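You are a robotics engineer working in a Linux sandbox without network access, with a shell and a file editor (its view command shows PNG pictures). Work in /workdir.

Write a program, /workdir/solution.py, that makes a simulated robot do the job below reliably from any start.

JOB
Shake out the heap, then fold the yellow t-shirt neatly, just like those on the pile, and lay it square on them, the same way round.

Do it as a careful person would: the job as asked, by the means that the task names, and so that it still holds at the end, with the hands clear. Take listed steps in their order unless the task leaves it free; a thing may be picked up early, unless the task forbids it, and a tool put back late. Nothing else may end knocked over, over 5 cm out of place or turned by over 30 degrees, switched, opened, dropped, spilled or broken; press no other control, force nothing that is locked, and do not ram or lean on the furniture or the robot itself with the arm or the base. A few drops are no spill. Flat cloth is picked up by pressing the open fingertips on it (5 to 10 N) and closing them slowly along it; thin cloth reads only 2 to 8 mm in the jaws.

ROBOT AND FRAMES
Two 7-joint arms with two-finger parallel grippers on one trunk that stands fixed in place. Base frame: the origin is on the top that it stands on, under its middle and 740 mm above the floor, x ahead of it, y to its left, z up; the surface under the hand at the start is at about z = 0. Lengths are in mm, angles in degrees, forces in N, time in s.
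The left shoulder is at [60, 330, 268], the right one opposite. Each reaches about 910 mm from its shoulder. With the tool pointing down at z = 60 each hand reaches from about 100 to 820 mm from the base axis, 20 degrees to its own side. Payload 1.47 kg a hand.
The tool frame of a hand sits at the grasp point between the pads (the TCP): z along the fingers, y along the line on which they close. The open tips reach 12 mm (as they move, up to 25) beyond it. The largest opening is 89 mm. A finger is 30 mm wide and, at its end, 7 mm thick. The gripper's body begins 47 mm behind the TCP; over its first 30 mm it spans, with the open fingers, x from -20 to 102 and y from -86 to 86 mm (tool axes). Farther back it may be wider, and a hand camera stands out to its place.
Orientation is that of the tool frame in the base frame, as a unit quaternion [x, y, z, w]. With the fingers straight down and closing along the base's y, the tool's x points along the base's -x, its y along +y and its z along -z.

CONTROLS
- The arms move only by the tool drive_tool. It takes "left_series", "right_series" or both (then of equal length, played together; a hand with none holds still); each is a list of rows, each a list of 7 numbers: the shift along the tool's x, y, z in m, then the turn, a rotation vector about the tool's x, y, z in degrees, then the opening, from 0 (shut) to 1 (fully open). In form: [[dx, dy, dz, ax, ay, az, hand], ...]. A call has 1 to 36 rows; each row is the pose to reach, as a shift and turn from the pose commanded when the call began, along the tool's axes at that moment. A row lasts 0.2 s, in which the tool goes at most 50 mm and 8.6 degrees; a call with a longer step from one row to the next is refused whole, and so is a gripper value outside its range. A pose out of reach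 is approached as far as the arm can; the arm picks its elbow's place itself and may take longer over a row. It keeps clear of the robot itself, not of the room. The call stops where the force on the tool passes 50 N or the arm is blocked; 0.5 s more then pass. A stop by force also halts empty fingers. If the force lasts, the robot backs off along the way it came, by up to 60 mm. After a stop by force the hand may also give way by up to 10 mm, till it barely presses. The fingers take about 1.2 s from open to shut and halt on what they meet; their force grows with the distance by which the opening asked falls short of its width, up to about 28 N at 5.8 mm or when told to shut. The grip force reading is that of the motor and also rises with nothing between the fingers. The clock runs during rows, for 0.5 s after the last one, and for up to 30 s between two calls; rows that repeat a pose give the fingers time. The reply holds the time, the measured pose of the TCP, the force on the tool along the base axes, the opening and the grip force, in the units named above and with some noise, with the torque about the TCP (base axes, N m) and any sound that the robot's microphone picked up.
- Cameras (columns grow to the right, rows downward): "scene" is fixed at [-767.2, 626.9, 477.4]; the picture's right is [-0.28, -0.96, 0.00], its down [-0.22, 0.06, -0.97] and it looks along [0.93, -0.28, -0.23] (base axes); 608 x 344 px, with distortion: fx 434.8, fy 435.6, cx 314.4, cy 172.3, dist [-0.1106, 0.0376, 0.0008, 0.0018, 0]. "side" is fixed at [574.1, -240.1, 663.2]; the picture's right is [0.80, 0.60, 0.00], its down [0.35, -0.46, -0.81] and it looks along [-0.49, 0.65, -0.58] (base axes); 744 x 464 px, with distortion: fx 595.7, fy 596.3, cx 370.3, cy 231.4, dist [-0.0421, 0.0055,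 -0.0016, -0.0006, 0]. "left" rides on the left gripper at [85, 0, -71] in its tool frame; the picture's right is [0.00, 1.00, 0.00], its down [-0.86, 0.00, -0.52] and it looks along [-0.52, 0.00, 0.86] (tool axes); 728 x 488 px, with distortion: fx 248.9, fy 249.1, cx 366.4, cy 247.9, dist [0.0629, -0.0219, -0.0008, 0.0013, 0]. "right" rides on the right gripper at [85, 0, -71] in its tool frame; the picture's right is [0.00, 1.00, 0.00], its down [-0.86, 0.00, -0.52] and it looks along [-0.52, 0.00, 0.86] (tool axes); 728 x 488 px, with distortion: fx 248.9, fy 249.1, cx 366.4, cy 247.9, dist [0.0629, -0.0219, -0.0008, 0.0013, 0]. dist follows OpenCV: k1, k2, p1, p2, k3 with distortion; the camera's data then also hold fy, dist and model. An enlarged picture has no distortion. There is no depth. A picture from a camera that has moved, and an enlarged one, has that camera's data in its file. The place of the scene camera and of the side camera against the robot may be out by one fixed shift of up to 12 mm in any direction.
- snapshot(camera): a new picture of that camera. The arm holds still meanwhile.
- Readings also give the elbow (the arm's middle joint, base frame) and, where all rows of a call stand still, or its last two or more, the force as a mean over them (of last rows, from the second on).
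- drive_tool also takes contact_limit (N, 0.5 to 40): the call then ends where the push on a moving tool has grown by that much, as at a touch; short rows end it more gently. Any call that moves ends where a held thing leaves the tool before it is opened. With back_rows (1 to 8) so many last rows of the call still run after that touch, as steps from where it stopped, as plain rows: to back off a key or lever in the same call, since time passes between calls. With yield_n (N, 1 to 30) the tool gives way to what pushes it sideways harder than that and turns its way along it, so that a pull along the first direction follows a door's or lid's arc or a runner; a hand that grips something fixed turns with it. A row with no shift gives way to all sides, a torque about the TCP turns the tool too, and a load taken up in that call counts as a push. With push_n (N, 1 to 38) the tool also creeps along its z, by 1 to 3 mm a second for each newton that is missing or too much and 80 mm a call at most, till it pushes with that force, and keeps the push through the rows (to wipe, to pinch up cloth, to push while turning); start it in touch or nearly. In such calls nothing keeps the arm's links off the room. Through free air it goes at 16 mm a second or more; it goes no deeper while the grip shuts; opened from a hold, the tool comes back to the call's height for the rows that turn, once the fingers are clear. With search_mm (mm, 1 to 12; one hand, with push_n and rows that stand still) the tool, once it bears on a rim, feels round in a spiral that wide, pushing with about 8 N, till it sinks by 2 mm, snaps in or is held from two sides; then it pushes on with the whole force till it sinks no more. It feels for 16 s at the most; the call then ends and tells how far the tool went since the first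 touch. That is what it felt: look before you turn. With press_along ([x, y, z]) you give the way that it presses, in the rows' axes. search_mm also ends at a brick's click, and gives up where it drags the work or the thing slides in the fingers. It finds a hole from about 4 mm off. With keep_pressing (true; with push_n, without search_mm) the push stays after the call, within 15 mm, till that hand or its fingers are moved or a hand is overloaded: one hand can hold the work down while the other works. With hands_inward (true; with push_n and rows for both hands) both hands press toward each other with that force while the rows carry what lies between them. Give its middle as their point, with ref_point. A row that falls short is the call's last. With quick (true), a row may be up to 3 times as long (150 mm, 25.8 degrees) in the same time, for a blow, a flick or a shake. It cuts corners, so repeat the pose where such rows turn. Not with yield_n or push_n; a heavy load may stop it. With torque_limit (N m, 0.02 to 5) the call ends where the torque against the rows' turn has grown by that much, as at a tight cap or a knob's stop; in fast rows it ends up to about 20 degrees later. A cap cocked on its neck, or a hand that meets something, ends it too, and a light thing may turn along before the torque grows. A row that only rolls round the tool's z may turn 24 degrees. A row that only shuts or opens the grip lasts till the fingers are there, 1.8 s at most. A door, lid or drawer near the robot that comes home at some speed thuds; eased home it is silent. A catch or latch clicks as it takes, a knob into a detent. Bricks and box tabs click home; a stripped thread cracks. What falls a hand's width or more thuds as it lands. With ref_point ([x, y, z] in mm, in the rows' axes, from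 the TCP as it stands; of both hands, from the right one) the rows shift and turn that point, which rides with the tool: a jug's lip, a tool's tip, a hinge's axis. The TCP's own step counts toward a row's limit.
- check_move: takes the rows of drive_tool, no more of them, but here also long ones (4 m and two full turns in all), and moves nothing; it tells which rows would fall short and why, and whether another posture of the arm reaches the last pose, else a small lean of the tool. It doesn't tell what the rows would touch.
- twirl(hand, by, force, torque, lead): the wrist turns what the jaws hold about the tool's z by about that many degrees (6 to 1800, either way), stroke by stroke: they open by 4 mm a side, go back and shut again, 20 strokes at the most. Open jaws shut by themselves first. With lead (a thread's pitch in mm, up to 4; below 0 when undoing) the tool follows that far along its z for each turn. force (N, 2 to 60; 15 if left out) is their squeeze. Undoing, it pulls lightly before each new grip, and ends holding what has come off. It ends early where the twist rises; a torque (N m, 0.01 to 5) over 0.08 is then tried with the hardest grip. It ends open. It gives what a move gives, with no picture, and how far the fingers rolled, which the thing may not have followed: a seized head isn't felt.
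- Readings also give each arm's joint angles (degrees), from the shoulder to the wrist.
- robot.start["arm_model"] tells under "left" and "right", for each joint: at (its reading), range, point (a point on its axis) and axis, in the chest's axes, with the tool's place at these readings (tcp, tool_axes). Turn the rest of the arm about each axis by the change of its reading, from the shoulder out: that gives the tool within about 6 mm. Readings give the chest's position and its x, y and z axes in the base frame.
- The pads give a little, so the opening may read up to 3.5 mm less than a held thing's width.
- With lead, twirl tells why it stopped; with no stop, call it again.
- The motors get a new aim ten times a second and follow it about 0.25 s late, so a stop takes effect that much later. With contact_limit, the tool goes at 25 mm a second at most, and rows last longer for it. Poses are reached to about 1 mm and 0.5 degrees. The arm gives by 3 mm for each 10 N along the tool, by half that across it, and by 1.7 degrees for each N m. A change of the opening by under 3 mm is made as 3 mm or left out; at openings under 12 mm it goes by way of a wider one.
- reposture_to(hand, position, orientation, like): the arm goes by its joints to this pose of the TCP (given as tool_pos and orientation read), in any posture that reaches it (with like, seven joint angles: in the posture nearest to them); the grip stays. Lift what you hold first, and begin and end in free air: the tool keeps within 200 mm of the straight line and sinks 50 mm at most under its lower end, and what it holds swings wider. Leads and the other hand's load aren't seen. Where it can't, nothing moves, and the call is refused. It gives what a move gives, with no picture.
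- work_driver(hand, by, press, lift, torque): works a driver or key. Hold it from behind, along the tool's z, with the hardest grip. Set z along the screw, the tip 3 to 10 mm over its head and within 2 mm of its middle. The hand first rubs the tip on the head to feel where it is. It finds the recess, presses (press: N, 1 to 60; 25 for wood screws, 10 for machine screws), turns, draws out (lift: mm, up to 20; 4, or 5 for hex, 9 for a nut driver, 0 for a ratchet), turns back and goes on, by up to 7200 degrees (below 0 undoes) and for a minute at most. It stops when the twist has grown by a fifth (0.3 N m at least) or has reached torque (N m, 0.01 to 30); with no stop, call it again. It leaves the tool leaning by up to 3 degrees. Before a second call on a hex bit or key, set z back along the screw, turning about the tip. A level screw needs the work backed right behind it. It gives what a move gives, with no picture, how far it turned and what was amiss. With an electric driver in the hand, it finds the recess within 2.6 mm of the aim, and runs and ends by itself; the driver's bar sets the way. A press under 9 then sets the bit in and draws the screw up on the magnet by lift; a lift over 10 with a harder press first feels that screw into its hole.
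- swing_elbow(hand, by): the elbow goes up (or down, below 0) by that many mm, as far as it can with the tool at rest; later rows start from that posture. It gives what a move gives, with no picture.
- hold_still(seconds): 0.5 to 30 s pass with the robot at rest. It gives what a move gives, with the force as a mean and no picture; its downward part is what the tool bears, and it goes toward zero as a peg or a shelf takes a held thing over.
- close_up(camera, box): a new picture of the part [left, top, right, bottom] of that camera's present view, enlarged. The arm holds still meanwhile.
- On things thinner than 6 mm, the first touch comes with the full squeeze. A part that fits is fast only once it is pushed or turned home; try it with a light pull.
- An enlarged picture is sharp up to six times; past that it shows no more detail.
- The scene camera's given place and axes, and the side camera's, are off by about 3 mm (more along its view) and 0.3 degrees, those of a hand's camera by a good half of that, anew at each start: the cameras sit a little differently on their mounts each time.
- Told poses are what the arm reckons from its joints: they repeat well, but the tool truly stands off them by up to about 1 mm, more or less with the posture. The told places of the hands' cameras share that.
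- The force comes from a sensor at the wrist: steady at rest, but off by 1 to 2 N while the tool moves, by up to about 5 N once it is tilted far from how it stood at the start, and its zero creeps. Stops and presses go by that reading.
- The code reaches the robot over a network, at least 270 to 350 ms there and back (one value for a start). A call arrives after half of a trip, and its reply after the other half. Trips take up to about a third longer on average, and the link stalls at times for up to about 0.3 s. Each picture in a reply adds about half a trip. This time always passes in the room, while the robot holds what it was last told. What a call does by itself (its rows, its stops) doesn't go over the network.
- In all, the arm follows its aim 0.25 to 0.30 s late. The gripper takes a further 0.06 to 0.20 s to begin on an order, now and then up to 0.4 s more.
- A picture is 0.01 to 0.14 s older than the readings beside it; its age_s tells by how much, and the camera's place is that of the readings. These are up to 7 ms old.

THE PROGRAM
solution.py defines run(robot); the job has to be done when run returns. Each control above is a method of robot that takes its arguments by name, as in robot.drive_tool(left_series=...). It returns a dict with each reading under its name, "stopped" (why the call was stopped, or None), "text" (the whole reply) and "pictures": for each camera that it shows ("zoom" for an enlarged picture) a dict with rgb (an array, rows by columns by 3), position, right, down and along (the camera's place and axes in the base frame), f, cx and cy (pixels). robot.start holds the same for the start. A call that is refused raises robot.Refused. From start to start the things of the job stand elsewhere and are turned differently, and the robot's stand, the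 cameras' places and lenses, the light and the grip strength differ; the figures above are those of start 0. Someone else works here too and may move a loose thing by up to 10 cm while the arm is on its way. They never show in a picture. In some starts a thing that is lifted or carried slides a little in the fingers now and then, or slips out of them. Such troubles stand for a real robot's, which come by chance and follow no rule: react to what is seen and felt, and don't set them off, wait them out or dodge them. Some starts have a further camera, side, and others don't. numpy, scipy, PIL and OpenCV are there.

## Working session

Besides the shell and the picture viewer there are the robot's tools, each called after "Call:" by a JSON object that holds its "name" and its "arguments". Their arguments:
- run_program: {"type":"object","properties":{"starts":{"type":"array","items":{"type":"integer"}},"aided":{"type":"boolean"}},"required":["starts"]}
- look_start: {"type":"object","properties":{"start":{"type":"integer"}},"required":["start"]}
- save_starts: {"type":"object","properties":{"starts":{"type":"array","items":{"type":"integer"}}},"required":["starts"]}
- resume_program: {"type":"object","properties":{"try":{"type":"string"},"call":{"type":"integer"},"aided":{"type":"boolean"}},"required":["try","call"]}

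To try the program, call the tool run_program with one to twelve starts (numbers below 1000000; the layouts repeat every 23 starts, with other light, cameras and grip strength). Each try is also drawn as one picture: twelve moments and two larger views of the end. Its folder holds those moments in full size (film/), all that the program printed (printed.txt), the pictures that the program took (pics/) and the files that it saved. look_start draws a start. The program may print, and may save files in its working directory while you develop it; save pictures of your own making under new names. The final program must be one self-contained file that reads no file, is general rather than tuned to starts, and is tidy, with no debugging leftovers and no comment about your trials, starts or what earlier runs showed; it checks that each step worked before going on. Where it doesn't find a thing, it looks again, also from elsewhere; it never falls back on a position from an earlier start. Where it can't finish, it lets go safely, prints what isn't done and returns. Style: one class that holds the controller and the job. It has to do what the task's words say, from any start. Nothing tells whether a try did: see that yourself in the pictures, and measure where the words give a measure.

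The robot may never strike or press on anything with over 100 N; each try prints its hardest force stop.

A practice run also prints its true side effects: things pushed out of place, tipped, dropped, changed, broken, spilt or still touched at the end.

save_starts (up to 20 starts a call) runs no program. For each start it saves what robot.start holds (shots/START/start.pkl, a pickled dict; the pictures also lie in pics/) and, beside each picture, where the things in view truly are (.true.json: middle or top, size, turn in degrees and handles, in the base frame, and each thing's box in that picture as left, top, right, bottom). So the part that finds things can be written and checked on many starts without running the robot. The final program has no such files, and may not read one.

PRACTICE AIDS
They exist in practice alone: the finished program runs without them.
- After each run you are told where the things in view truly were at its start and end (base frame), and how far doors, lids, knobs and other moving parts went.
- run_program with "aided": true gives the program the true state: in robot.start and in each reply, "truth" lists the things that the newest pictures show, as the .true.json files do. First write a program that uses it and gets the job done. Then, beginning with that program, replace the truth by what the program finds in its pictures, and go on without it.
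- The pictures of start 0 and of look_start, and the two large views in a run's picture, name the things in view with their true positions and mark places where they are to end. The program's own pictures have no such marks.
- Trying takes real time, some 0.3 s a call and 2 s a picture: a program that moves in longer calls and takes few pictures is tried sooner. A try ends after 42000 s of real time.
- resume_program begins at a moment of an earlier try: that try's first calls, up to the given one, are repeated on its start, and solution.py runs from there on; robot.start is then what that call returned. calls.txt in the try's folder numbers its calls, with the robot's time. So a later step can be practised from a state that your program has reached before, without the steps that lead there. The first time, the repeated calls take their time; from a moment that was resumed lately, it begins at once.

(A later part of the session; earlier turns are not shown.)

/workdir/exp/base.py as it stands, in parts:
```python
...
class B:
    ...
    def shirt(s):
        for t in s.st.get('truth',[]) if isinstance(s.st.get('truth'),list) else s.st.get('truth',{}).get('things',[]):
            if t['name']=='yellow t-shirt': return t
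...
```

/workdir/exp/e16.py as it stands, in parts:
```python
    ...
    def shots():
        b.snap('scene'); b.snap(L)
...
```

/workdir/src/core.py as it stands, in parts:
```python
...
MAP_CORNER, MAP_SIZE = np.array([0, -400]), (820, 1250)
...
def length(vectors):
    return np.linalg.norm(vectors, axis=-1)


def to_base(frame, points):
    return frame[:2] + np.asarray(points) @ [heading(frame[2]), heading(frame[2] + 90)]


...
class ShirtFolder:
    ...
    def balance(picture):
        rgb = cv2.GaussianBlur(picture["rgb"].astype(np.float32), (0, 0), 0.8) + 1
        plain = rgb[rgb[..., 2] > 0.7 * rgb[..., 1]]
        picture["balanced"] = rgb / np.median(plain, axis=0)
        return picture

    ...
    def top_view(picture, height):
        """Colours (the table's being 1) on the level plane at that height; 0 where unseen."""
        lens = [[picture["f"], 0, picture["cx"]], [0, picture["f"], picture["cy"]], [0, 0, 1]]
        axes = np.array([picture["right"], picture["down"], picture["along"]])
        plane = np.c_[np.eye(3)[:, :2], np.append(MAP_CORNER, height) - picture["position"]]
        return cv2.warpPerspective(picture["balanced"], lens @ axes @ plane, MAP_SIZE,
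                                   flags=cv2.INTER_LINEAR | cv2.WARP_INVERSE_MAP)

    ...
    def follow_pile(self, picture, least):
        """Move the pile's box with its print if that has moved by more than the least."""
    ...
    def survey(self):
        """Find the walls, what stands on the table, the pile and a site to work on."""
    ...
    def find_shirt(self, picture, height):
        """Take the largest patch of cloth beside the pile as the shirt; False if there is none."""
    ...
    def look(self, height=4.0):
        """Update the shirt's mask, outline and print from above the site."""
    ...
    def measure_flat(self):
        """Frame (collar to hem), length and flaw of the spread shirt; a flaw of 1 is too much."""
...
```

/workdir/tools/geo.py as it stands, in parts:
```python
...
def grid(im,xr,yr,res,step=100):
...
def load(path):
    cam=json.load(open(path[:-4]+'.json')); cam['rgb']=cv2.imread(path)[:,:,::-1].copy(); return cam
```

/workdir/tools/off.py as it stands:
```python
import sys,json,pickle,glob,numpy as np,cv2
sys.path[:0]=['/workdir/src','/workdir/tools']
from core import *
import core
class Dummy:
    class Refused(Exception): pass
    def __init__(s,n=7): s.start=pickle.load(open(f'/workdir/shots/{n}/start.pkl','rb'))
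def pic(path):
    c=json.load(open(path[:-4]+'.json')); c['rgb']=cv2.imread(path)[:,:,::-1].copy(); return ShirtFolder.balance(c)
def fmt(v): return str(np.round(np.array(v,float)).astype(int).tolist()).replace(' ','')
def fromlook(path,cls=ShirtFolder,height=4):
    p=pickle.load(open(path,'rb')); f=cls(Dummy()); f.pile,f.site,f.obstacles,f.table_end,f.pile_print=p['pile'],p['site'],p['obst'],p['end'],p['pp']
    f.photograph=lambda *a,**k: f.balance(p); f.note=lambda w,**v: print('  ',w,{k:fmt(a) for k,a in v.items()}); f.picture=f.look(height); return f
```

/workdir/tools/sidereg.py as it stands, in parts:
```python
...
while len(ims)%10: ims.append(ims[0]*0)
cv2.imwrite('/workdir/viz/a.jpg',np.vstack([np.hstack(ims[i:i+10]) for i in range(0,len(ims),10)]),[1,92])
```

Call:
{"name": "run_program", "arguments": {"starts": [465,462,477,461,476,469]}}

```text
start 465: the program ran to its end; ended at 2289 s after 846 calls; force stops 0; side effects: none; picture: runs/050_start465/film.png
truly, at the start (base frame, mm): yellow t-shirt middle [245.0, 215.0, 28.0], its own corners (two of the hem, then the upper outer ends) [[183.0, 237.0, 2.0], [205.0, 148.0, 2.0], [234.0, 119.0, 1.0], [207.0, 300.0, 1.0]], the middle of its top edge [343.0, 187.0, 2.0], 20% lying open; address label middle [495.0, -10.0, 75.0], turned -90.0 degrees; label feeder middle [521.0, -10.0, 38.0], turned -90.0 degrees; folded yellow t-shirt middle [318.0, 478.0, 31.0], turned -88.0 degrees; folded yellow t-shirt middle [325.0, 478.0, 10.0], turned -88.0 degrees; brown carton left top flap middle [382.0, -175.0, 8.0], turned to 0.0 degrees (shut 90.0, open 0.0); brown carton front top flap middle [386.0, -205.0, 2.0], turned to 0.0 degrees (shut 90.0, open 0.0); brown carton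 left wall middle [295.0, -175.0, 8.0], turned to 2.0 degrees (shut 90.0, open 0.0); brown carton middle [295.0, -205.0, 2.0], turned -90.0 degrees
truly, at the end (base frame, mm): yellow t-shirt middle [317.0, 485.0, 54.0], its own corners (two of the hem, then the upper outer ends) [[406.0, 537.0, 46.0], [359.0, 453.0, 58.0], [370.0, 469.0, 50.0], [345.0, 544.0, 59.0]], the middle of its top edge [422.0, 473.0, 43.0], 27% lying open; brown carton back top flap middle [386.0, -365.0, 11.0], turned to 0.0 degrees (shut 90.0, open 0.0); brown carton back wall middle [295.0, -365.0, 11.0], turned to 178.0 degrees (shut 90.0, open 0.0); brown carton front top flap middle [386.0, -205.0, 2.0], turned to 0.0 degrees (shut 90.0, open 0.0); brown carton middle [295.0, -205.0, 2.0], turned -90.0 degrees; brown carton left top flap middle [382.0, -175.0, 8.0], turned to 0.0 degrees (shut 90.0, open 0.0); brown carton left wall middle [295.0, -175.0, 8.0], turned to 2.0 degrees (shut 90.0, open 0.0); brown carton back bottom flap middle [204.0, -365.0, 11.0], turned to 0.0 degrees (shut 90.0, open 0.0); brown carton front bottom flap middle [204.0, -205.0, 2.0], turned to 0.0 degrees (shut 90.0, open 0.0); brown carton left bottom flap middle [207.0, -175.0, 8.0], turned to 0.0 degrees (shut 90.0, open 0.0); folded yellow t-shirt middle [327.0, 477.0, 31.0], turned -89.0 degrees; folded yellow t-shirt middle [333.0, 476.0, 10.0], turned -89.0 degrees; address label middle [495.0, -10.0, 75.0], turned -90.0 degrees; label feeder middle [521.0, -10.0, 38.0], turned -90.0 degrees
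truly, parts that move: brown carton left top flap turns from 90 (shut) to 0 (open) degrees: 0 at the start, 0 to 0 on the way, 0 at the end; brown carton front top flap turns from 90 (shut) to 0 (open) degrees: 0 at the start, 0 to 0 on the way, 0 at the end; brown carton left wall turns from 90 (shut) to 0 (open) degrees: 2 at the start, 2 to 2 on the way, 2 at the end; brown carton back top flap turns from 90 (shut) to 0 (open) degrees: 0 at the start, 0 to 0 on the way, 0 at the end; brown carton back wall turns from 90 (shut) to 0 (open) degrees: 178 at the start, 178 to 178 on the way, 178 at the end; brown carton back bottom flap turns from 90 (shut) to 0 (open) degrees: 0 at the start, 0 to 0 on the way, 0 at the end; brown carton front bottom flap turns from 90 (shut) to 0 (open) degrees: 0 at the start, 0 to 0 on the way, 0 at the end; brown carton left bottom flap turns from 90 (shut) to 0 (open) degrees: 0 at the start, 0 to 0 on the way, 0 at the end
Setback: the shirt is not folded like those on the pile.
Setback: the shirt does not lie square on the pile.
The shirt lies folded on the pile.

start 462: the program ran to its end; ended at 694 s after 259 calls; force stops 0; side effects: none; picture: runs/050_start462/film.png
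truly, at the start (base frame, mm): yellow t-shirt middle [246.0, 215.0, 28.0], its own corners (two of the hem, then the upper outer ends) [[185.0, 241.0, 2.0], [203.0, 151.0, 2.0], [230.0, 120.0, 1.0], [212.0, 302.0, 1.0]], the middle of its top edge [342.0, 183.0, 2.0], 20% lying open; address label middle [495.0, -10.0, 75.0], turned -90.0 degrees; label feeder middle [521.0, -10.0, 38.0], turned -90.0 degrees; folded yellow t-shirt middle [266.0, 490.0, 31.0], turned -93.0 degrees; folded yellow t-shirt middle [270.0, 486.0, 10.0], turned -93.0 degrees; brown carton left top flap middle [382.0, -175.0, 8.0], turned to 0.0 degrees (shut 90.0, open 0.0); brown carton left wall middle [295.0, -175.0, 8.0], turned to 2.0 degrees (shut 90.0, open 0.0); brown carton front top flap middle [386.0, -205.0, 2.0], turned to 0.0 degrees (shut 90.0, open 0.0); brown carton middle [295.0, -205.0, 2.0], turned -90.0 degrees; brown carton left bottom flap middle [208.0, -175.0, 8.0], turned to 0.0 degrees (shut 90.0, open 0.0)
truly, at the end (base frame, mm): yellow t-shirt middle [254.0, 495.0, 54.0], its own corners (two of the hem, then the upper outer ends) [[336.0, 512.0, 58.0], [321.0, 443.0, 56.0], [269.0, 456.0, 51.0], [274.0, 582.0, 61.0]], the middle of its top edge [359.0, 499.0, 44.0], 25% lying open; brown carton back top flap middle [386.0, -365.0, 11.0], turned to 0.0 degrees (shut 90.0, open 0.0); brown carton back wall middle [295.0, -365.0, 11.0], turned to 178.0 degrees (shut 90.0, open 0.0); brown carton front top flap middle [386.0, -205.0, 2.0], turned to 0.0 degrees (shut 90.0, open 0.0); brown carton middle [295.0, -205.0, 2.0], turned -90.0 degrees; brown carton left top flap middle [382.0, -175.0, 8.0], turned to 0.0 degrees (shut 90.0, open 0.0); brown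 carton left wall middle [295.0, -175.0, 8.0], turned to 2.0 degrees (shut 90.0, open 0.0); brown carton back bottom flap middle [204.0, -365.0, 11.0], turned to 0.0 degrees (shut 90.0, open 0.0); brown carton front bottom flap middle [204.0, -205.0, 2.0], turned to 0.0 degrees (shut 90.0, open 0.0); brown carton left bottom flap middle [208.0, -175.0, 8.0], turned to 0.0 degrees (shut 90.0, open 0.0); folded yellow t-shirt middle [268.0, 489.0, 31.0], turned -94.0 degrees; folded yellow t-shirt middle [272.0, 485.0, 10.0], turned -94.0 degrees; address label middle [495.0, -10.0, 75.0], turned -90.0 degrees; label feeder middle [521.0, -10.0, 38.0], turned -90.0 degrees
truly, parts that move: brown carton left top flap turns from 90 (shut) to 0 (open) degrees: 0 at the start, 0 to 0 on the way, 0 at the end; brown carton left wall turns from 90 (shut) to 0 (open) degrees: 2 at the start, 2 to 2 on the way, 2 at the end; brown carton front top flap turns from 90 (shut) to 0 (open) degrees: 0 at the start, 0 to 0 on the way, 0 at the end; brown carton left bottom flap turns from 90 (shut) to 0 (open) degrees: 0 at the start, 0 to 0 on the way, 0 at the end; brown carton back top flap turns from 90 (shut) to 0 (open) degrees: 0 at the start, 0 to 0 on the way, 0 at the end; brown carton back wall turns from 90 (shut) to 0 (open) degrees: 178 at the start, 178 to 178 on the way, 178 at the end; brown carton back bottom flap turns from 90 (shut) to 0 (open) degrees: 0 at the start, 0 to 0 on the way, 0 at the end; brown carton front bottom flap turns from 90 (shut) to 0 (open) degrees: 0 at the start, 0 to 0 on the way, 0 at the end
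The shirt lies folded on the pile.

start 477: the program ran to its end; ended at 3664 s after 1335 calls; force stops 0; side effects: none; picture: runs/050_start477/film.png
truly, at the start (base frame, mm): yellow t-shirt middle [261.0, 304.0, 28.0], its own corners (two of the hem, then the upper outer ends) [[196.0, 300.0, 2.0], [251.0, 227.0, 2.0], [289.0, 211.0, 1.0], [193.0, 367.0, 1.0]], the middle of its top edge [363.0, 316.0, 2.0], 20% lying open; address label middle [495.0, 90.0, 75.0], turned -90.0 degrees; label feeder middle [521.0, 90.0, 38.0], turned -90.0 degrees; brown carton left top flap middle [382.0, -75.0, 8.0], turned to 0.0 degrees (shut 90.0, open 0.0); brown carton front top flap middle [386.0, -105.0, 2.0], turned to 0.0 degrees (shut 90.0, open 0.0); folded yellow t-shirt middle [329.0, 574.0, 31.0], turned -80.0 degrees; brown carton left wall middle [295.0, -75.0, 8.0], turned to 2.0 degrees (shut 90.0, open 0.0); folded yellow t-shirt middle [335.0, 579.0, 10.0], turned -80.0 degrees; brown carton middle [295.0, -105.0, 2.0], turned -90.0 degrees; brown carton left bottom flap middle [208.0, -75.0, 8.0], turned to 0.0 degrees (shut 90.0, open 0.0); brown carton back top flap middle [386.0, -265.0, 11.0], turned to 0.0 degrees (shut 90.0, open 0.0); brown carton front bottom flap middle [204.0, -105.0, 2.0], turned to 0.0 degrees (shut 90.0, open 0.0); brown carton back wall middle [295.0, -265.0, 11.0], turned to 178.0 degrees (shut 90.0, open 0.0)
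truly, at the end (base frame, mm): yellow t-shirt middle [325.0, 569.0, 54.0], its own corners (two of the hem, then the upper outer ends) [[333.0, 622.0, 53.0], [379.0, 485.0, 41.0], [372.0, 531.0, 54.0], [350.0, 594.0, 51.0]], the middle of its top edge [446.0, 595.0, 43.0], 29% lying open; brown carton back top flap middle [386.0, -265.0, 11.0], turned to 0.0 degrees (shut 90.0, open 0.0); brown carton back wall middle [295.0, -265.0, 11.0], turned to 178.0 degrees (shut 90.0, open 0.0); brown carton back bottom flap middle [204.0, -265.0, 11.0], turned to 0.0 degrees (shut 90.0, open 0.0); folded yellow t-shirt middle [332.0, 573.0, 31.0], turned -81.0 degrees; brown carton front top flap middle [386.0, -105.0, 2.0], turned to 0.0 degrees (shut 90.0, open 0.0); brown carton middle [295.0, -105.0, 2.0], turned -90.0 degrees; brown carton left top flap middle [382.0, -75.0, 8.0], turned to 0.0 degrees (shut 90.0, open 0.0); brown carton left wall middle [295.0, -75.0, 8.0], turned to 2.0 degrees (shut 90.0, open 0.0); folded yellow t-shirt middle [338.0, 578.0, 10.0], turned -81.0 degrees; brown carton front bottom flap middle [204.0, -105.0, 2.0], turned to 0.0 degrees (shut 90.0, open 0.0); brown carton left bottom flap middle [208.0, -75.0, 8.0], turned to 0.0 degrees (shut 90.0, open 0.0)
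truly, parts that move: brown carton left top flap turns from 90 (shut) to 0 (open) degrees: 0 at the start, 0 to 0 on the way, 0 at the end; brown carton front top flap turns from 90 (shut) to 0 (open) degrees: 0 at the start, 0 to 0 on the way, 0 at the end; brown carton left wall turns from 90 (shut) to 0 (open) degrees: 2 at the start, 2 to 2 on the way, 2 at the end; brown carton left bottom flap turns from 90 (shut) to 0 (open) degrees: 0 at the start, 0 to 0 on the way, 0 at the end; brown carton back top flap turns from 90 (shut) to 0 (open) degrees: 0 at the start, 0 to 0 on the way, 0 at the end; brown carton front bottom flap turns from 90 (shut) to 0 (open) degrees: 0 at the start, 0 to 0 on the way, 0 at the end; brown carton back wall turns from 90 (shut) to 0 (open) degrees: 178 at the start, 178 to 178 on the way, 178 at the end; brown carton back bottom flap turns from 90 (shut) to 0 (open) degrees: 0 at the start, 0 to 0 on the way, 0 at the end
Setback: a side did not fold in straight.
Setback: the cloth slipped from the right hand.
Setback: the shirt does not lie square on the pile.
Setback: no room for the right arm.
Setback: reposture_to was refused: it found no way there; nothing moved.
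Setback: a side did not fold in straight.
The shirt lies folded on the pile.

start 461: the program ran to its end; ended at 3384 s after 1274 calls; force stops 0; side effects: none; picture: runs/050_start461/film.png
truly, at the start (base frame, mm): yellow t-shirt middle [294.0, 294.0, 28.0], its own corners (two of the hem, then the upper outer ends) [[228.0, 300.0, 2.0], [273.0, 219.0, 2.0], [308.0, 199.0, 1.0], [235.0, 367.0, 1.0]], the middle of its top edge [396.0, 293.0, 2.0], 20% lying open; address label middle [495.0, 90.0, 75.0], turned -90.0 degrees; label feeder middle [521.0, 90.0, 38.0], turned -90.0 degrees; brown carton left top flap middle [382.0, -75.0, 8.0], turned to 0.0 degrees (shut 90.0, open 0.0); brown carton left wall middle [295.0, -75.0, 8.0], turned to 2.0 degrees (shut 90.0, open 0.0); brown carton front top flap middle [386.0, -105.0, 2.0], turned to 0.0 degrees (shut 90.0, open 0.0); brown carton middle [295.0, -105.0, 2.0], turned -90.0 degrees; brown carton left bottom flap middle [208.0, -75.0, 8.0], turned to 0.0 degrees (shut 90.0, open 0.0); brown carton front bottom flap middle [204.0, -105.0, 2.0], turned to 0.0 degrees (shut 90.0, open 0.0); folded yellow t-shirt middle [232.0, 580.0, 31.0], turned -90.0 degrees; folded yellow t-shirt middle [237.0, 579.0, 10.0], turned -90.0 degrees; brown carton back top flap middle [386.0, -265.0, 11.0], turned to 0.0 degrees (shut 90.0, open 0.0); brown carton back wall middle [295.0, -265.0, 11.0], turned to 178.0 degrees (shut 90.0, open 0.0); brown carton back bottom flap middle [204.0, -265.0, 11.0], turned to 0.0 degrees (shut 90.0, open 0.0)
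truly, at the end (base frame, mm): yellow t-shirt middle [220.0, 581.0, 54.0], its own corners (two of the hem, then the upper outer ends) [[280.0, 610.0, 57.0], [254.0, 517.0, 58.0], [240.0, 526.0, 63.0], [255.0, 596.0, 47.0]], the middle of its top edge [334.0, 581.0, 43.0], 28% lying open; brown carton back top flap middle [386.0, -265.0, 11.0], turned to 0.0 degrees (shut 90.0, open 0.0); brown carton back wall middle [295.0, -265.0, 11.0], turned to 178.0 degrees (shut 90.0, open 0.0); brown carton back bottom flap middle [204.0, -265.0, 11.0], turned to 0.0 degrees (shut 90.0, open 0.0); folded yellow t-shirt middle [238.0, 582.0, 31.0], turned -90.0 degrees; brown carton front top flap middle [386.0, -105.0, 2.0], turned to 0.0 degrees (shut 90.0, open 0.0); brown carton middle [295.0, -105.0, 2.0], turned -90.0 degrees; brown carton left top flap middle [382.0, -75.0, 8.0], turned to 0.0 degrees (shut 90.0, open 0.0); brown carton left wall middle [295.0, -75.0, 8.0], turned to 2.0 degrees (shut 90.0, open 0.0); folded yellow t-shirt middle [244.0, 581.0, 10.0], turned -90.0 degrees; brown carton front bottom flap middle [204.0, -105.0, 2.0], turned to 0.0 degrees (shut 90.0, open 0.0); brown carton left bottom flap middle [208.0, -75.0, 8.0], turned to 0.0 degrees (shut 90.0, open 0.0)
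truly, parts that move: brown carton left top flap turns from 90 (shut) to 0 (open) degrees: 0 at the start, 0 to 0 on the way, 0 at the end; brown carton left wall turns from 90 (shut) to 0 (open) degrees: 2 at the start, 2 to 2 on the way, 2 at the end; brown carton front top flap turns from 90 (shut) to 0 (open) degrees: 0 at the start, 0 to 0 on the way, 0 at the end; brown carton left bottom flap turns from 90 (shut) to 0 (open) degrees: 0 at the start, 0 to 0 on the way, 0 at the end; brown carton front bottom flap turns from 90 (shut) to 0 (open) degrees: 0 at the start, 0 to 0 on the way, 0 at the end; brown carton back top flap turns from 90 (shut) to 0 (open) degrees: 0 at the start, 0 to 0 on the way, 0 at the end; brown carton back wall turns from 90 (shut) to 0 (open) degrees: 178 at the start, 178 to 178 on the way, 178 at the end; brown carton back bottom flap turns from 90 (shut) to 0 (open) degrees: 0 at the start, 0 to 0 on the way, 0 at the end
Setback: reposture_to was refused: it found no way there; nothing moved.
Setback: reposture_to was refused: it found no way there; nothing moved.
Setback: reposture_to was refused: it found no way there; nothing moved.
Setback: a side did not fold in straight.
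Setback: the fingers closed on nothing.
Setback: stopped in row 11 (left hand): the arm was blocked (arm near the other arm); the commanded pose is now the measured one.
Setback: the shirt lies beside the pile.
Setback: the shirt does not lie square on the pile.
Setback: reposture_to was refused: it found no way there; nothing moved.
Setback: a side did not fold in straight.
Setback: the fingers closed on nothing.
The shirt lies folded on the pile.

start 476: the program ran to its end; ended at 853 s after 322 calls; force stops 0; side effects: none; picture: runs/050_start476/film.png
truly, at the start (base frame, mm): yellow t-shirt middle [268.0, 178.0, 28.0], its own corners (two of the hem, then the upper outer ends) [[204.0, 193.0, 2.0], [236.0, 107.0, 2.0], [267.0, 81.0, 1.0], [221.0, 258.0, 1.0]], the middle of its top edge [369.0, 160.0, 2.0], 20% lying open; address label middle [495.0, -60.0, 75.0], turned -90.0 degrees; label feeder middle [521.0, -60.0, 38.0], turned -90.0 degrees; folded yellow t-shirt middle [297.0, 431.0, 31.0], turned -87.0 degrees; folded yellow t-shirt middle [304.0, 433.0, 10.0], turned -87.0 degrees; brown carton left top flap middle [382.0, -225.0, 8.0], turned to 0.0 degrees (shut 90.0, open 0.0); brown carton left wall middle [295.0, -225.0, 8.0], turned to 2.0 degrees (shut 90.0, open 0.0); brown carton front top flap middle [386.0, -255.0, 2.0], turned to 0.0 degrees (shut 90.0, open 0.0); brown carton middle [295.0, -255.0, 2.0], turned -90.0 degrees; brown carton left bottom flap middle [207.0, -225.0, 8.0], turned to 0.0 degrees (shut 90.0, open 0.0)
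truly, at the end (base frame, mm): yellow t-shirt middle [285.0, 431.0, 54.0], its own corners (two of the hem, then the upper outer ends) [[380.0, 478.0, 56.0], [361.0, 379.0, 53.0], [322.0, 378.0, 51.0], [257.0, 484.0, 51.0]], the middle of its top edge [397.0, 450.0, 43.0], 26% lying open; brown carton left top flap middle [382.0, -225.0, 8.0], turned to 0.0 degrees (shut 90.0, open 0.0); brown carton front top flap middle [386.0, -255.0, 2.0], turned to 0.0 degrees (shut 90.0, open 0.0); brown carton left wall middle [295.0, -225.0, 8.0], turned to 2.0 degrees (shut 90.0, open 0.0); brown carton middle [295.0, -255.0, 2.0], turned -90.0 degrees; brown carton back top flap middle [386.0, -415.0, 11.0], turned to 0.0 degrees (shut 90.0, open 0.0); brown carton back wall middle [295.0, -415.0, 11.0], turned to 178.0 degrees (shut 90.0, open 0.0); brown carton right top flap middle [382.0, -445.0, 5.0], turned to -0.0 degrees (shut 90.0, open 0.0); brown carton left bottom flap middle [207.0, -225.0, 8.0], turned to 0.0 degrees (shut 90.0, open 0.0); brown carton front bottom flap middle [204.0, -255.0, 2.0], turned to 0.0 degrees (shut 90.0, open 0.0); brown carton back bottom flap middle [203.0, -415.0, 11.0], turned to 0.0 degrees (shut 90.0, open 0.0); folded yellow t-shirt middle [302.0, 432.0, 31.0], turned -86.0 degrees; address label middle [495.0, -60.0, 75.0], turned -90.0 degrees; brown carton right bottom flap middle [207.0, -445.0, 5.0], turned to -0.0 degrees (shut 90.0, open 0.0); folded yellow t-shirt middle [308.0, 434.0, 10.0], turned -86.0 degrees; label feeder middle [521.0, -60.0, 38.0], turned -90.0 degrees
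truly, parts that move: brown carton left top flap turns from 90 (shut) to 0 (open) degrees: 0 at the start, 0 to 0 on the way, 0 at the end; brown carton left wall turns from 90 (shut) to 0 (open) degrees: 2 at the start, 2 to 2 on the way, 2 at the end; brown carton front top flap turns from 90 (shut) to 0 (open) degrees: 0 at the start, 0 to 0 on the way, 0 at the end; brown carton left bottom flap turns from 90 (shut) to 0 (open) degrees: 0 at the start, 0 to 0 on the way, 0 at the end; brown carton back top flap turns from 90 (shut) to 0 (open) degrees: 0 at the start, 0 to 0 on the way, 0 at the end; brown carton back wall turns from 90 (shut) to 0 (open) degrees: 178 at the start, 178 to 178 on the way, 178 at the end; brown carton right top flap turns from 90 (shut) to 0 (open) degrees: -0 at the start, -0 to -0 on the way, -0 at the end; brown carton front bottom flap turns from 90 (shut) to 0 (open) degrees: 0 at the start, 0 to 0 on the way, 0 at the end
The shirt lies folded on the pile.

start 469: the program ran to its end; ended at 973 s after 362 calls; force stops 0; side effects: none; picture: runs/050_start469/film.png
truly, at the start (base frame, mm): yellow t-shirt middle [260.0, 130.0, 28.0], its own corners (two of the hem, then the upper outer ends) [[203.0, 163.0, 2.0], [208.0, 71.0, 2.0], [231.0, 37.0, 1.0], [238.0, 221.0, 1.0]], the middle of its top edge [351.0, 84.0, 2.0], 20% lying open; address label middle [495.0, -110.0, 75.0], turned -90.0 degrees; label feeder middle [521.0, -110.0, 38.0], turned -90.0 degrees; folded yellow t-shirt middle [325.0, 374.0, 31.0], turned -83.0 degrees; folded yellow t-shirt middle [331.0, 379.0, 10.0], turned -83.0 degrees
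truly, at the end (base frame, mm): yellow t-shirt middle [317.0, 380.0, 54.0], its own corners (two of the hem, then the upper outer ends) [[417.0, 416.0, 56.0], [387.0, 333.0, 57.0], [345.0, 350.0, 53.0], [293.0, 456.0, 57.0]], the middle of its top edge [428.0, 399.0, 44.0], 26% lying open; brown carton left top flap middle [382.0, -275.0, 8.0], turned to 0.0 degrees (shut 90.0, open 0.0); brown carton left wall middle [295.0, -275.0, 8.0], turned to 2.0 degrees (shut 90.0, open 0.0); brown carton front top flap middle [386.0, -305.0, 2.0], turned to 0.0 degrees (shut 90.0, open 0.0); brown carton middle [295.0, -305.0, 2.0], turned -90.0 degrees; address label middle [495.0, -110.0, 75.0], turned -90.0 degrees; brown carton left bottom flap middle [208.0, -275.0, 8.0], turned to 0.0 degrees (shut 90.0, open 0.0); brown carton front bottom flap middle [204.0, -305.0, 2.0], turned to 0.0 degrees (shut 90.0, open 0.0); brown carton back top flap middle [386.0, -465.0, 11.0], turned to 0.0 degrees (shut 90.0, open 0.0); brown carton back wall middle [295.0, -465.0, 11.0], turned to 178.0 degrees (shut 90.0, open 0.0); folded yellow t-shirt middle [334.0, 375.0, 31.0], turned -84.0 degrees; brown carton back bottom flap middle [204.0, -465.0, 11.0], turned to 0.0 degrees (shut 90.0, open 0.0); label feeder middle [521.0, -110.0, 38.0], turned -90.0 degrees; folded yellow t-shirt middle [341.0, 379.0, 10.0], turned -84.0 degrees
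truly, parts that move: brown carton left top flap turns from 90 (shut) to 0 (open) degrees: 0 at the start, 0 to 0 on the way, 0 at the end; brown carton left wall turns from 90 (shut) to 0 (open) degrees: 2 at the start, 2 to 2 on the way, 2 at the end; brown carton front top flap turns from 90 (shut) to 0 (open) degrees: 0 at the start, 0 to 0 on the way, 0 at the end; brown carton left bottom flap turns from 90 (shut) to 0 (open) degrees: 0 at the start, 0 to 0 on the way, 0 at the end; brown carton front bottom flap turns from 90 (shut) to 0 (open) degrees: 0 at the start, 0 to 0 on the way, 0 at the end; brown carton back top flap turns from 90 (shut) to 0 (open) degrees: 0 at the start, 0 to 0 on the way, 0 at the end; brown carton back wall turns from 90 (shut) to 0 (open) degrees: 178 at the start, 178 to 178 on the way, 178 at the end; brown carton back bottom flap turns from 90 (shut) to 0 (open) degrees: 0 at the start, 0 to 0 on the way, 0 at the end
The shirt lies folded on the pile.
```

```bash
cd /workdir; cmp solution.py exp/clean_1.py && echo same; for d in runs/050_*; do echo $d $(ls $d/pics/*zoom.png | wc -l) $(grep -c close_up $d/calls.txt) $(stat -c %y $d/film.png | cut -c12-19); done; ls runs/050_start477/film; ls runs/050_start477/pics | grep png | tr '\n' ' '
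```

```text
same
runs/050_start461 89 89 00:00:00
runs/050_start462 21 21 00:00:00
runs/050_start465 61 61 00:00:00
runs/050_start469 28 28 00:00:00
runs/050_start476 25 25 00:00:00
runs/050_start477 92 92 00:00:00
00_0s.png
01_79s.png
02_181s.png
03_295s.png
04_583s.png
05_900s.png
06_1238s.png
07_1702s.png
08_2330s.png
09_2727s.png
10_3187s.png
11_3664s.png
000_left.png 000_right.png 000_scene.png 000_side.png 005_zoom.png 008_zoom.png 010_zoom.png 013_zoom.png 015_zoom.png 033_zoom.png 051_zoom.png 069_zoom.png 091_zoom.png 1013_zoom.png 1030_zoom.png 1048_zoom.png 1065_zoom.png 1081_zoom.png 1097_zoom.png 1110_zoom.png 1120_zoom.png 112_zoom.png 1133_zoom.png 1150_zoom.png 1167_zoom.png 1186_zoom.png 1202_zoom.png 1220_zoom.png 1237_zoom.png 1255_zoom.png 1269_zoom.png 1276_zoom.png 1294_zoom.png 1311_zoom.png 1329_zoom.png 132_zoom.png 1343_zoom.png 1357_zoom.png 1383_zoom.png 1385_zoom.png 1411_zoom.png 1413_zoom.png 152_zoom.png 167_zoom.png 186_zoom.png 205_zoom.png 224_zoom.png 238_zoom.png 252_zoom.png 266_zoom.png 280_zoom.png 299_zoom.png 318_zoom.png 335_zoom.png 353_zoom.png 368_zoom.png 383_zoom.png 390_zoom.png 404_zoom.png 417_zoom.png 431_zoom.png 449_zoom.png 467_zoom.png 484_zoom.png 502_zoom.png 520_zoom.png 539_zoom.png 557_zoom.png 574_zoom.png 591_zoom.png 610_zoom.png 624_zoom.png 637_zoom.png 651_zoom.png 668_zoom.png 687_zoom.png 703_zoom.png 722_zoom.png 738_zoom.png 756_zoom.png 772_zoom.png 789_zoom.png 806_zoom.png 823_zoom.png 841_zoom.png 856_zoom.png 870_zoom.png 895_zoom.png 897_zoom.png 924_zoom.png 926_zoom.png 933_zoom.png 946_zoom.png 960_zoom.png 977_zoom.png 994_zoom.png 
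```

View /workdir/runs/050_start477/film.png

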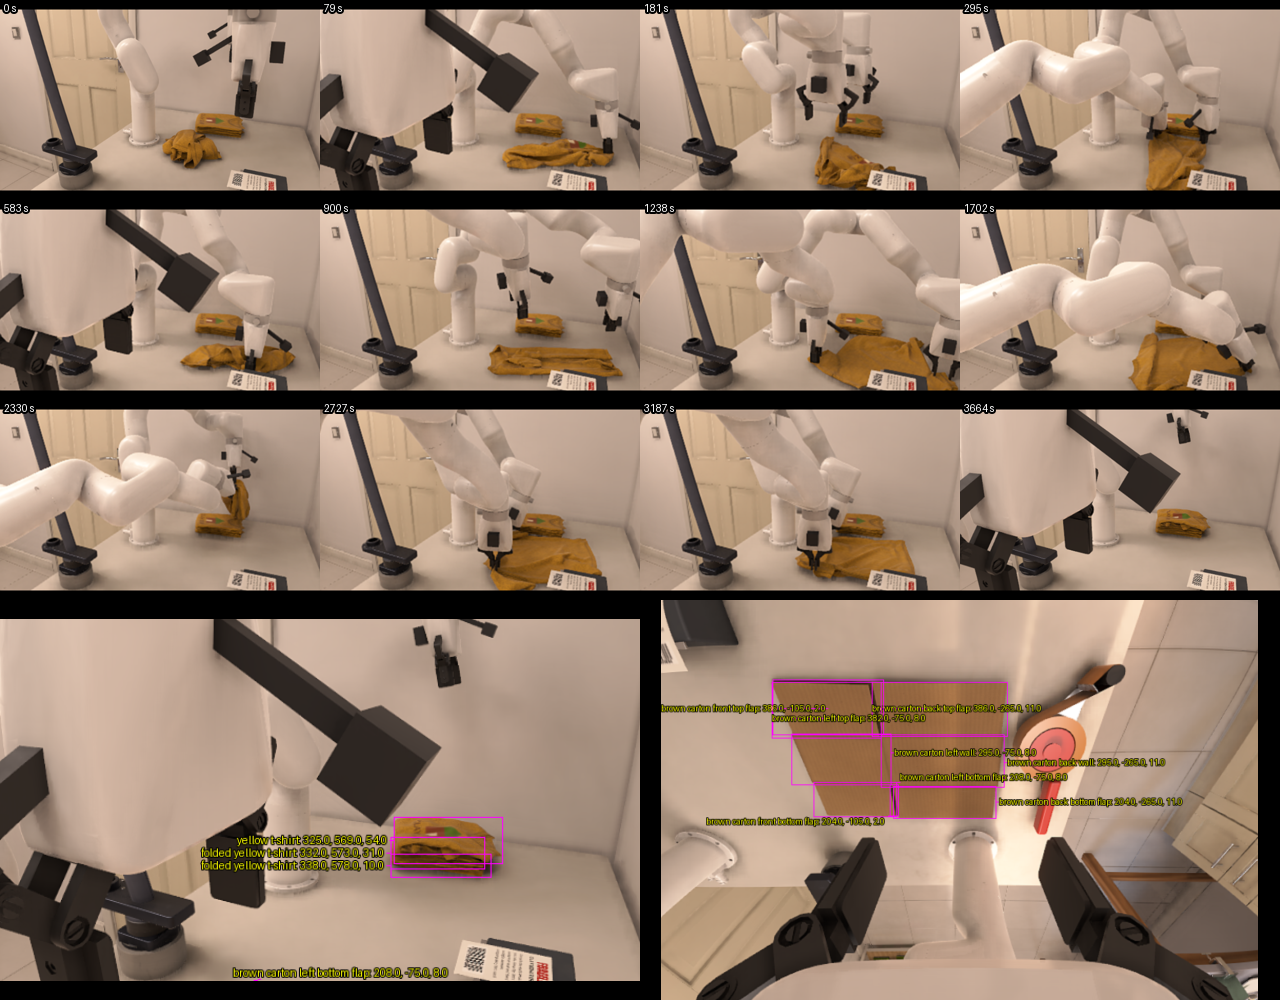

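```bash
cd /workdir; cat > tools/rebuild.py <<'E'
"""rebuild.py RUN: top views + look.pkl from the pictures of a clean run"""
import sys,re,os; sys.path.insert(0,'/workdir/tools')
from off import *
def raw(path):
    c=json.load(open(path[:-4]+'.json')); c['rgb']=cv2.imread(path)[:,:,::-1].copy(); return c
for d in sorted(glob.glob(f'/workdir/runs/{sys.argv[1]}_start*')):
    if len(sys.argv)>2 and d.split('start')[1] not in sys.argv[2].split(','): continue
    P=sorted(glob.glob(d+'/pics/*_zoom.png'),key=lambda p:int(os.path.basename(p).split('_')[0]))
    C=[l.split() for l in open(d+'/calls.txt')]; shots=[i for i,c in enumerate(C) if c[3]=='close_up']
    f=ShirtFolder(Dummy()); it=iter(P); f.park=f.glide=lambda *a,**k:None; f.photograph=lambda *a,**k:pic(next(it)); f.survey(); rest=list(it)
    log=open(d+'/views.txt','w'); print('survey',fmt(f.table_end),fmt(f.pile[0]),fmt(2*f.pile[1]),round(f.pile[2]),'site',fmt(f.site),file=log)
    for k,path in enumerate(rest,len(P)-len(rest)):
        p=raw(path); b=f.balance(dict(p)); notes={}; f.note=lambda w,**v:notes.update({w:v})
        onpile=length(np.array(p['position'][:2])-(max(f.pile[0][0]+60,300),min(f.pile[0][1]-20,f.table_end[1]-170)))<25
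        if not onpile and f.find_shirt(b,4):
            f.follow_pile(b,12); fr,size,flaw=f.measure_flat(); t=f"area{f.shirt.sum()/1000:.0f} print{int(f.shirt_print)} flaw{flaw:.1f} "+(max((a,n) for n,a in notes['flat'].items() if n not in('frame','length'))[1]+' '+fmt(fr) if flaw<3 else '')
        else: t='pile' if onpile else 'none'
        acts=''.join({'r':'r','d':'.'}.get(c[3][0],'?') for c in C[shots[k-1]+1:shots[k]])
        print(f'v{k:02d} c{shots[k]+1} {C[shots[k]][1]}s {acts:24} {t}',file=log)
        pickle.dump(p|{'pile':f.pile,'site':f.site,'obst':f.obstacles,'end':f.table_end,'pp':f.pile_print,'held':[]},open(f'{d}/v{k:02d}_look.pkl','wb'))
        im=np.ascontiguousarray(np.clip(f.top_view(b,f.pile[2]+18 if onpile else 4)*190,0,255).astype(np.uint8)[:,:,::-1]); Q=lambda p:np.round(np.asarray(p)-MAP_CORNER).astype(np.int32)
        cv2.polylines(im,[Q(to_base(f.pile[0],f.pile[1]*[(1,1),(1,-1),(-1,-1),(-1,1)]))],True,(255,0,0),1)
        y=int(f.table_end[1]); cv2.imwrite(f'{d}/v{k:02d}_look.jpg',np.ascontiguousarray(im[y-680+400:y+400,100:730].transpose(1,0,2)[::-1,::-1]),[1,92])
E
cat > tools/grid.py <<'E'
import sys,cv2,glob,numpy as np
# grid.py RUN "477:10-20,25 461:3" width cols [x0 x1]
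w,n=int(sys.argv[3]),int(sys.argv[4]); x0,x1=map(int,sys.argv[5:7]) if len(sys.argv)>5 else (0,680); ims=[]
for g in sys.argv[2].split():
    s,r=g.split(':')
    for a in r.split(','):
        a=list(map(int,a.split('-')))
        for k in range(a[0],a[-1]+1):
            im=cv2.imread(f'/workdir/runs/{sys.argv[1]}_start{s}/v{k:02d}_look.jpg') if glob.glob(f'/workdir/runs/{sys.argv[1]}_start{s}/v{k:02d}_look.jpg') else None
            if im is None: continue
            im=im[:,x0:x1]; im=cv2.resize(im,(w,w*630//(x1-x0)),interpolation=cv2.INTER_AREA); cv2.putText(im,f'{s}/{k}',(2,14),0,0.5,(0,0,200),1); ims.append(im)
while len(ims)%n: ims.append(ims[0]*0)
cv2.imwrite('/workdir/viz/a.jpg',np.vstack([np.hstack(ims[i:i+n]) for i in range(0,len(ims),n)]),[1,90])
E
python3 tools/rebuild.py 050 461,465 & python3 tools/rebuild.py 050 477,462,476,469; wait; cat runs/050_start477/views.txt; python3 tools/grid.py 050 "477:4-91" 150 13
```

```text
survey [716,734] [330,576,11] [215,179] 34 site [220,250,14]
v04 c12 21.9s r                        area29 print0 flaw44.3 
v05 c25 55.2s r..........r             area37 print0 flaw44.3 
v06 c38 87.7s r..........r             area42 print1 flaw64.2 
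v07 c51 123.1s r..........r             area56 print0 flaw58.3 
v08 c68 175.4s rr...........r.r         area50 print1 flaw7.0 
v09 c85 224.3s rr...........r.r         area60 print1 flaw6.8 
v10 c102 273.8s rr...........r.r         area71 print0 flaw9.2 
v11 c119 325.3s rr...........r.r         area48 print0 flaw44.3 
v12 c132 359.4s r..........r             area45 print0 flaw44.3 
v13 c149 406.3s rr...........r.r         area55 print1 flaw8.7 
v14 c166 455.3s rr...........r.r         area83 print0 flaw7.0 
v15 c183 504.4s rr...........r.r         area76 print1 flaw6.7 
v16 c196 537.9s r..........r             area51 print0 flaw50.3 
v17 c209 573.3s r..........r             area43 print0 flaw44.3 
v18 c222 608.0s r..........r             area45 print0 flaw44.3 
v19 c235 641.9s r..........r             area49 print1 flaw44.3 
v20 c252 691.3s rr...........r.r         area75 print0 flaw13.2 
v21 c270 741.8s rr............r.r        area128 print0 flaw1.4 creases [269,247,12]
v22 c286 788.4s rr..........r.r          area120 print0 flaw1.9 slope [176,252,19]
v23 c303 841.3s rr...........r.r         area134 print0 flaw0.6 sides [211,239,15]
v24 c317 873.8s rr........r.r            area100 print0 flaw13.1 
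v25 c331 906.6s rr........r.r            area68 print0 flaw44.3 
v26 c338 916.6s ...r.r                   area68 print0 flaw44.3 
v27 c351 951.2s r..........r             area58 print0 flaw44.3 
v28 c364 987.6s r..........r             area46 print1 flaw52.5 
v29 c377 1023.8s r..........r             area50 print1 flaw44.3 
v30 c394 1072.2s rr...........r.r         area69 print1 flaw7.6 
v31 c411 1122.9s rr...........r.r         area98 print0 flaw7.1 
v32 c428 1168.7s rr...........r.r         area67 print0 flaw44.3 
v33 c445 1220.3s rr...........r.r         area114 print0 flaw4.9 
v34 c462 1274.5s rr...........r.r         area73 print0 flaw6.6 
v35 c480 1328.8s rr............r.r        area132 print1 flaw1.4 creases [211,249,16]
v36 c497 1378.8s rr...........r.r         area68 print0 flaw11.4 
v37 c514 1430.5s rr...........r.r         area115 print0 flaw1.9 size [259,299,9]
v38 c530 1478.3s rr..........r.r          area118 print0 flaw1.2 creases [197,233,21]
v39 c548 1530.7s rr............r.r        area131 print0 flaw0.8 sides [221,228,16]
v40 c562 1563.9s rr........r.r            area100 print0 flaw11.9 
v41 c575 1594.9s rr.......r.r             area82 print0 flaw44.3 
v42 c588 1628.3s r..........r             area51 print0 flaw67.7 
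v43 c605 1679.7s rr...........r.r         area110 print0 flaw6.3 
v44 c623 1733.7s rr............r.r        area122 print0 flaw1.9 sleeves [225,238,17]
v45 c639 1782.8s rr..........r.r          area111 print0 flaw2.1 sleeves [185,238,19]
v46 c657 1833.0s rr............r.r        area127 print0 flaw1.8 sleeves [223,233,16]
v47 c673 1879.8s rr..........r.r          area114 print0 flaw1.6 slope [176,249,18]
v48 c690 1933.1s rr...........r.r         area128 print0 flaw1.6 sleeves [218,223,17]
v49 c706 1974.2s rr..........r.r          area112 print0 flaw1.6 sleeves [186,242,20]
v50 c722 2020.9s rr..........r.r          area114 print0 flaw2.3 slope [175,238,22]
v51 c739 2071.1s rr...........r.r         area127 print0 flaw1.7 sleeves [226,197,21]
v52 c755 2120.1s rr..........r.r          area110 print0 flaw1.8 sleeves [202,243,17]
v53 c773 2176.3s rr............r.r        area126 print0 flaw1.7 sleeves [221,236,17]
v54 c787 2210.5s rr........r.r            area101 print0 flaw3.1 
v55 c801 2242.1s rr........r.r            area69 print0 flaw44.3 
v56 c826 2305.4s r........rr..........r.r area37 print1 flaw44.3 
v57 c828 2308.1s r                        pile
v58 c854 2375.2s rr...........r.r........r none
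v59 c856 2377.7s r                        pile
v60 c863 2388.6s ...r.r                   none
v61 c876 2421.7s r..........r             area35 print1 flaw44.3 
v62 c889 2454.2s r..........r             area47 print0 flaw62.7 
v63 c906 2505.1s rr...........r.r         area91 print0 flaw6.2 
v64 c923 2554.2s rr...........r.r         area76 print0 flaw7.2 
v65 c941 2604.0s rr............r.r        area131 print1 flaw1.4 creases [211,257,12]
v66 c958 2647.8s rr...........r.r         area66 print0 flaw10.4 
v67 c976 2697.5s rr............r.r        area111 print0 flaw2.3 size [275,285,12]
v68 c992 2742.2s rr..........r.r          area122 print0 flaw1.4 creases [180,238,20]
v69 c1008 2785.8s rr..........r.r          area127 print0 flaw0.9 sleeves [211,193,21]
v70 c1024 2829.4s rr..........r.r          area111 print0 flaw2.0 skew [187,236,22]
v71 c1037 2862.2s r..........r             area54 print0 flaw44.3 
v72 c1045 2875.1s r...r.r                  area54 print0 flaw58.5 
v73 c1058 2907.4s r..........r             area42 print0 flaw44.3 
v74 c1075 2959.2s rr...........r.r         area70 print1 flaw6.5 
v75 c1092 3004.0s rr...........r.r         area109 print0 flaw8.9 
v76 c1110 3055.3s rr............r.r        area121 print0 flaw1.5 sleeves [234,308,6]
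v77 c1126 3101.5s rr..........r.r          area118 print0 flaw1.4 neck [185,235,18]
v78 c1144 3156.7s rr............r.r        area118 print0 flaw2.4 sleeves [231,237,17]
v79 c1160 3200.7s rr..........r.r          area103 print0 flaw4.2 
v80 c1178 3249.4s rr............r.r        area122 print0 flaw0.5 hem [251,209,20]
v81 c1192 3284.0s rr........r.r            area96 print0 flaw14.2 
v82 c1199 3294.4s ...r.r                   area96 print0 flaw14.1 
v83 c1217 3345.0s rr............r.r        area121 print0 flaw1.1 creases [238,223,16]
v84 c1233 3394.4s rr..........r.r          area113 print0 flaw2.0 neck [181,245,16]
v85 c1251 3451.5s rr............r.r        area125 print0 flaw0.7 hem [229,250,15]
v86 c1265 3485.8s rr........r.r            area97 print0 flaw6.4 
v87 c1279 3520.1s rr........r.r            area69 print0 flaw44.3 
v88 c1304 3587.1s r........rr..........r.r area40 print1 flaw44.3 
v89 c1306 3589.8s r                        pile
v90 c1332 3660.8s rr...........r.r........r none
v91 c1334 3664.0s r                        pile
```

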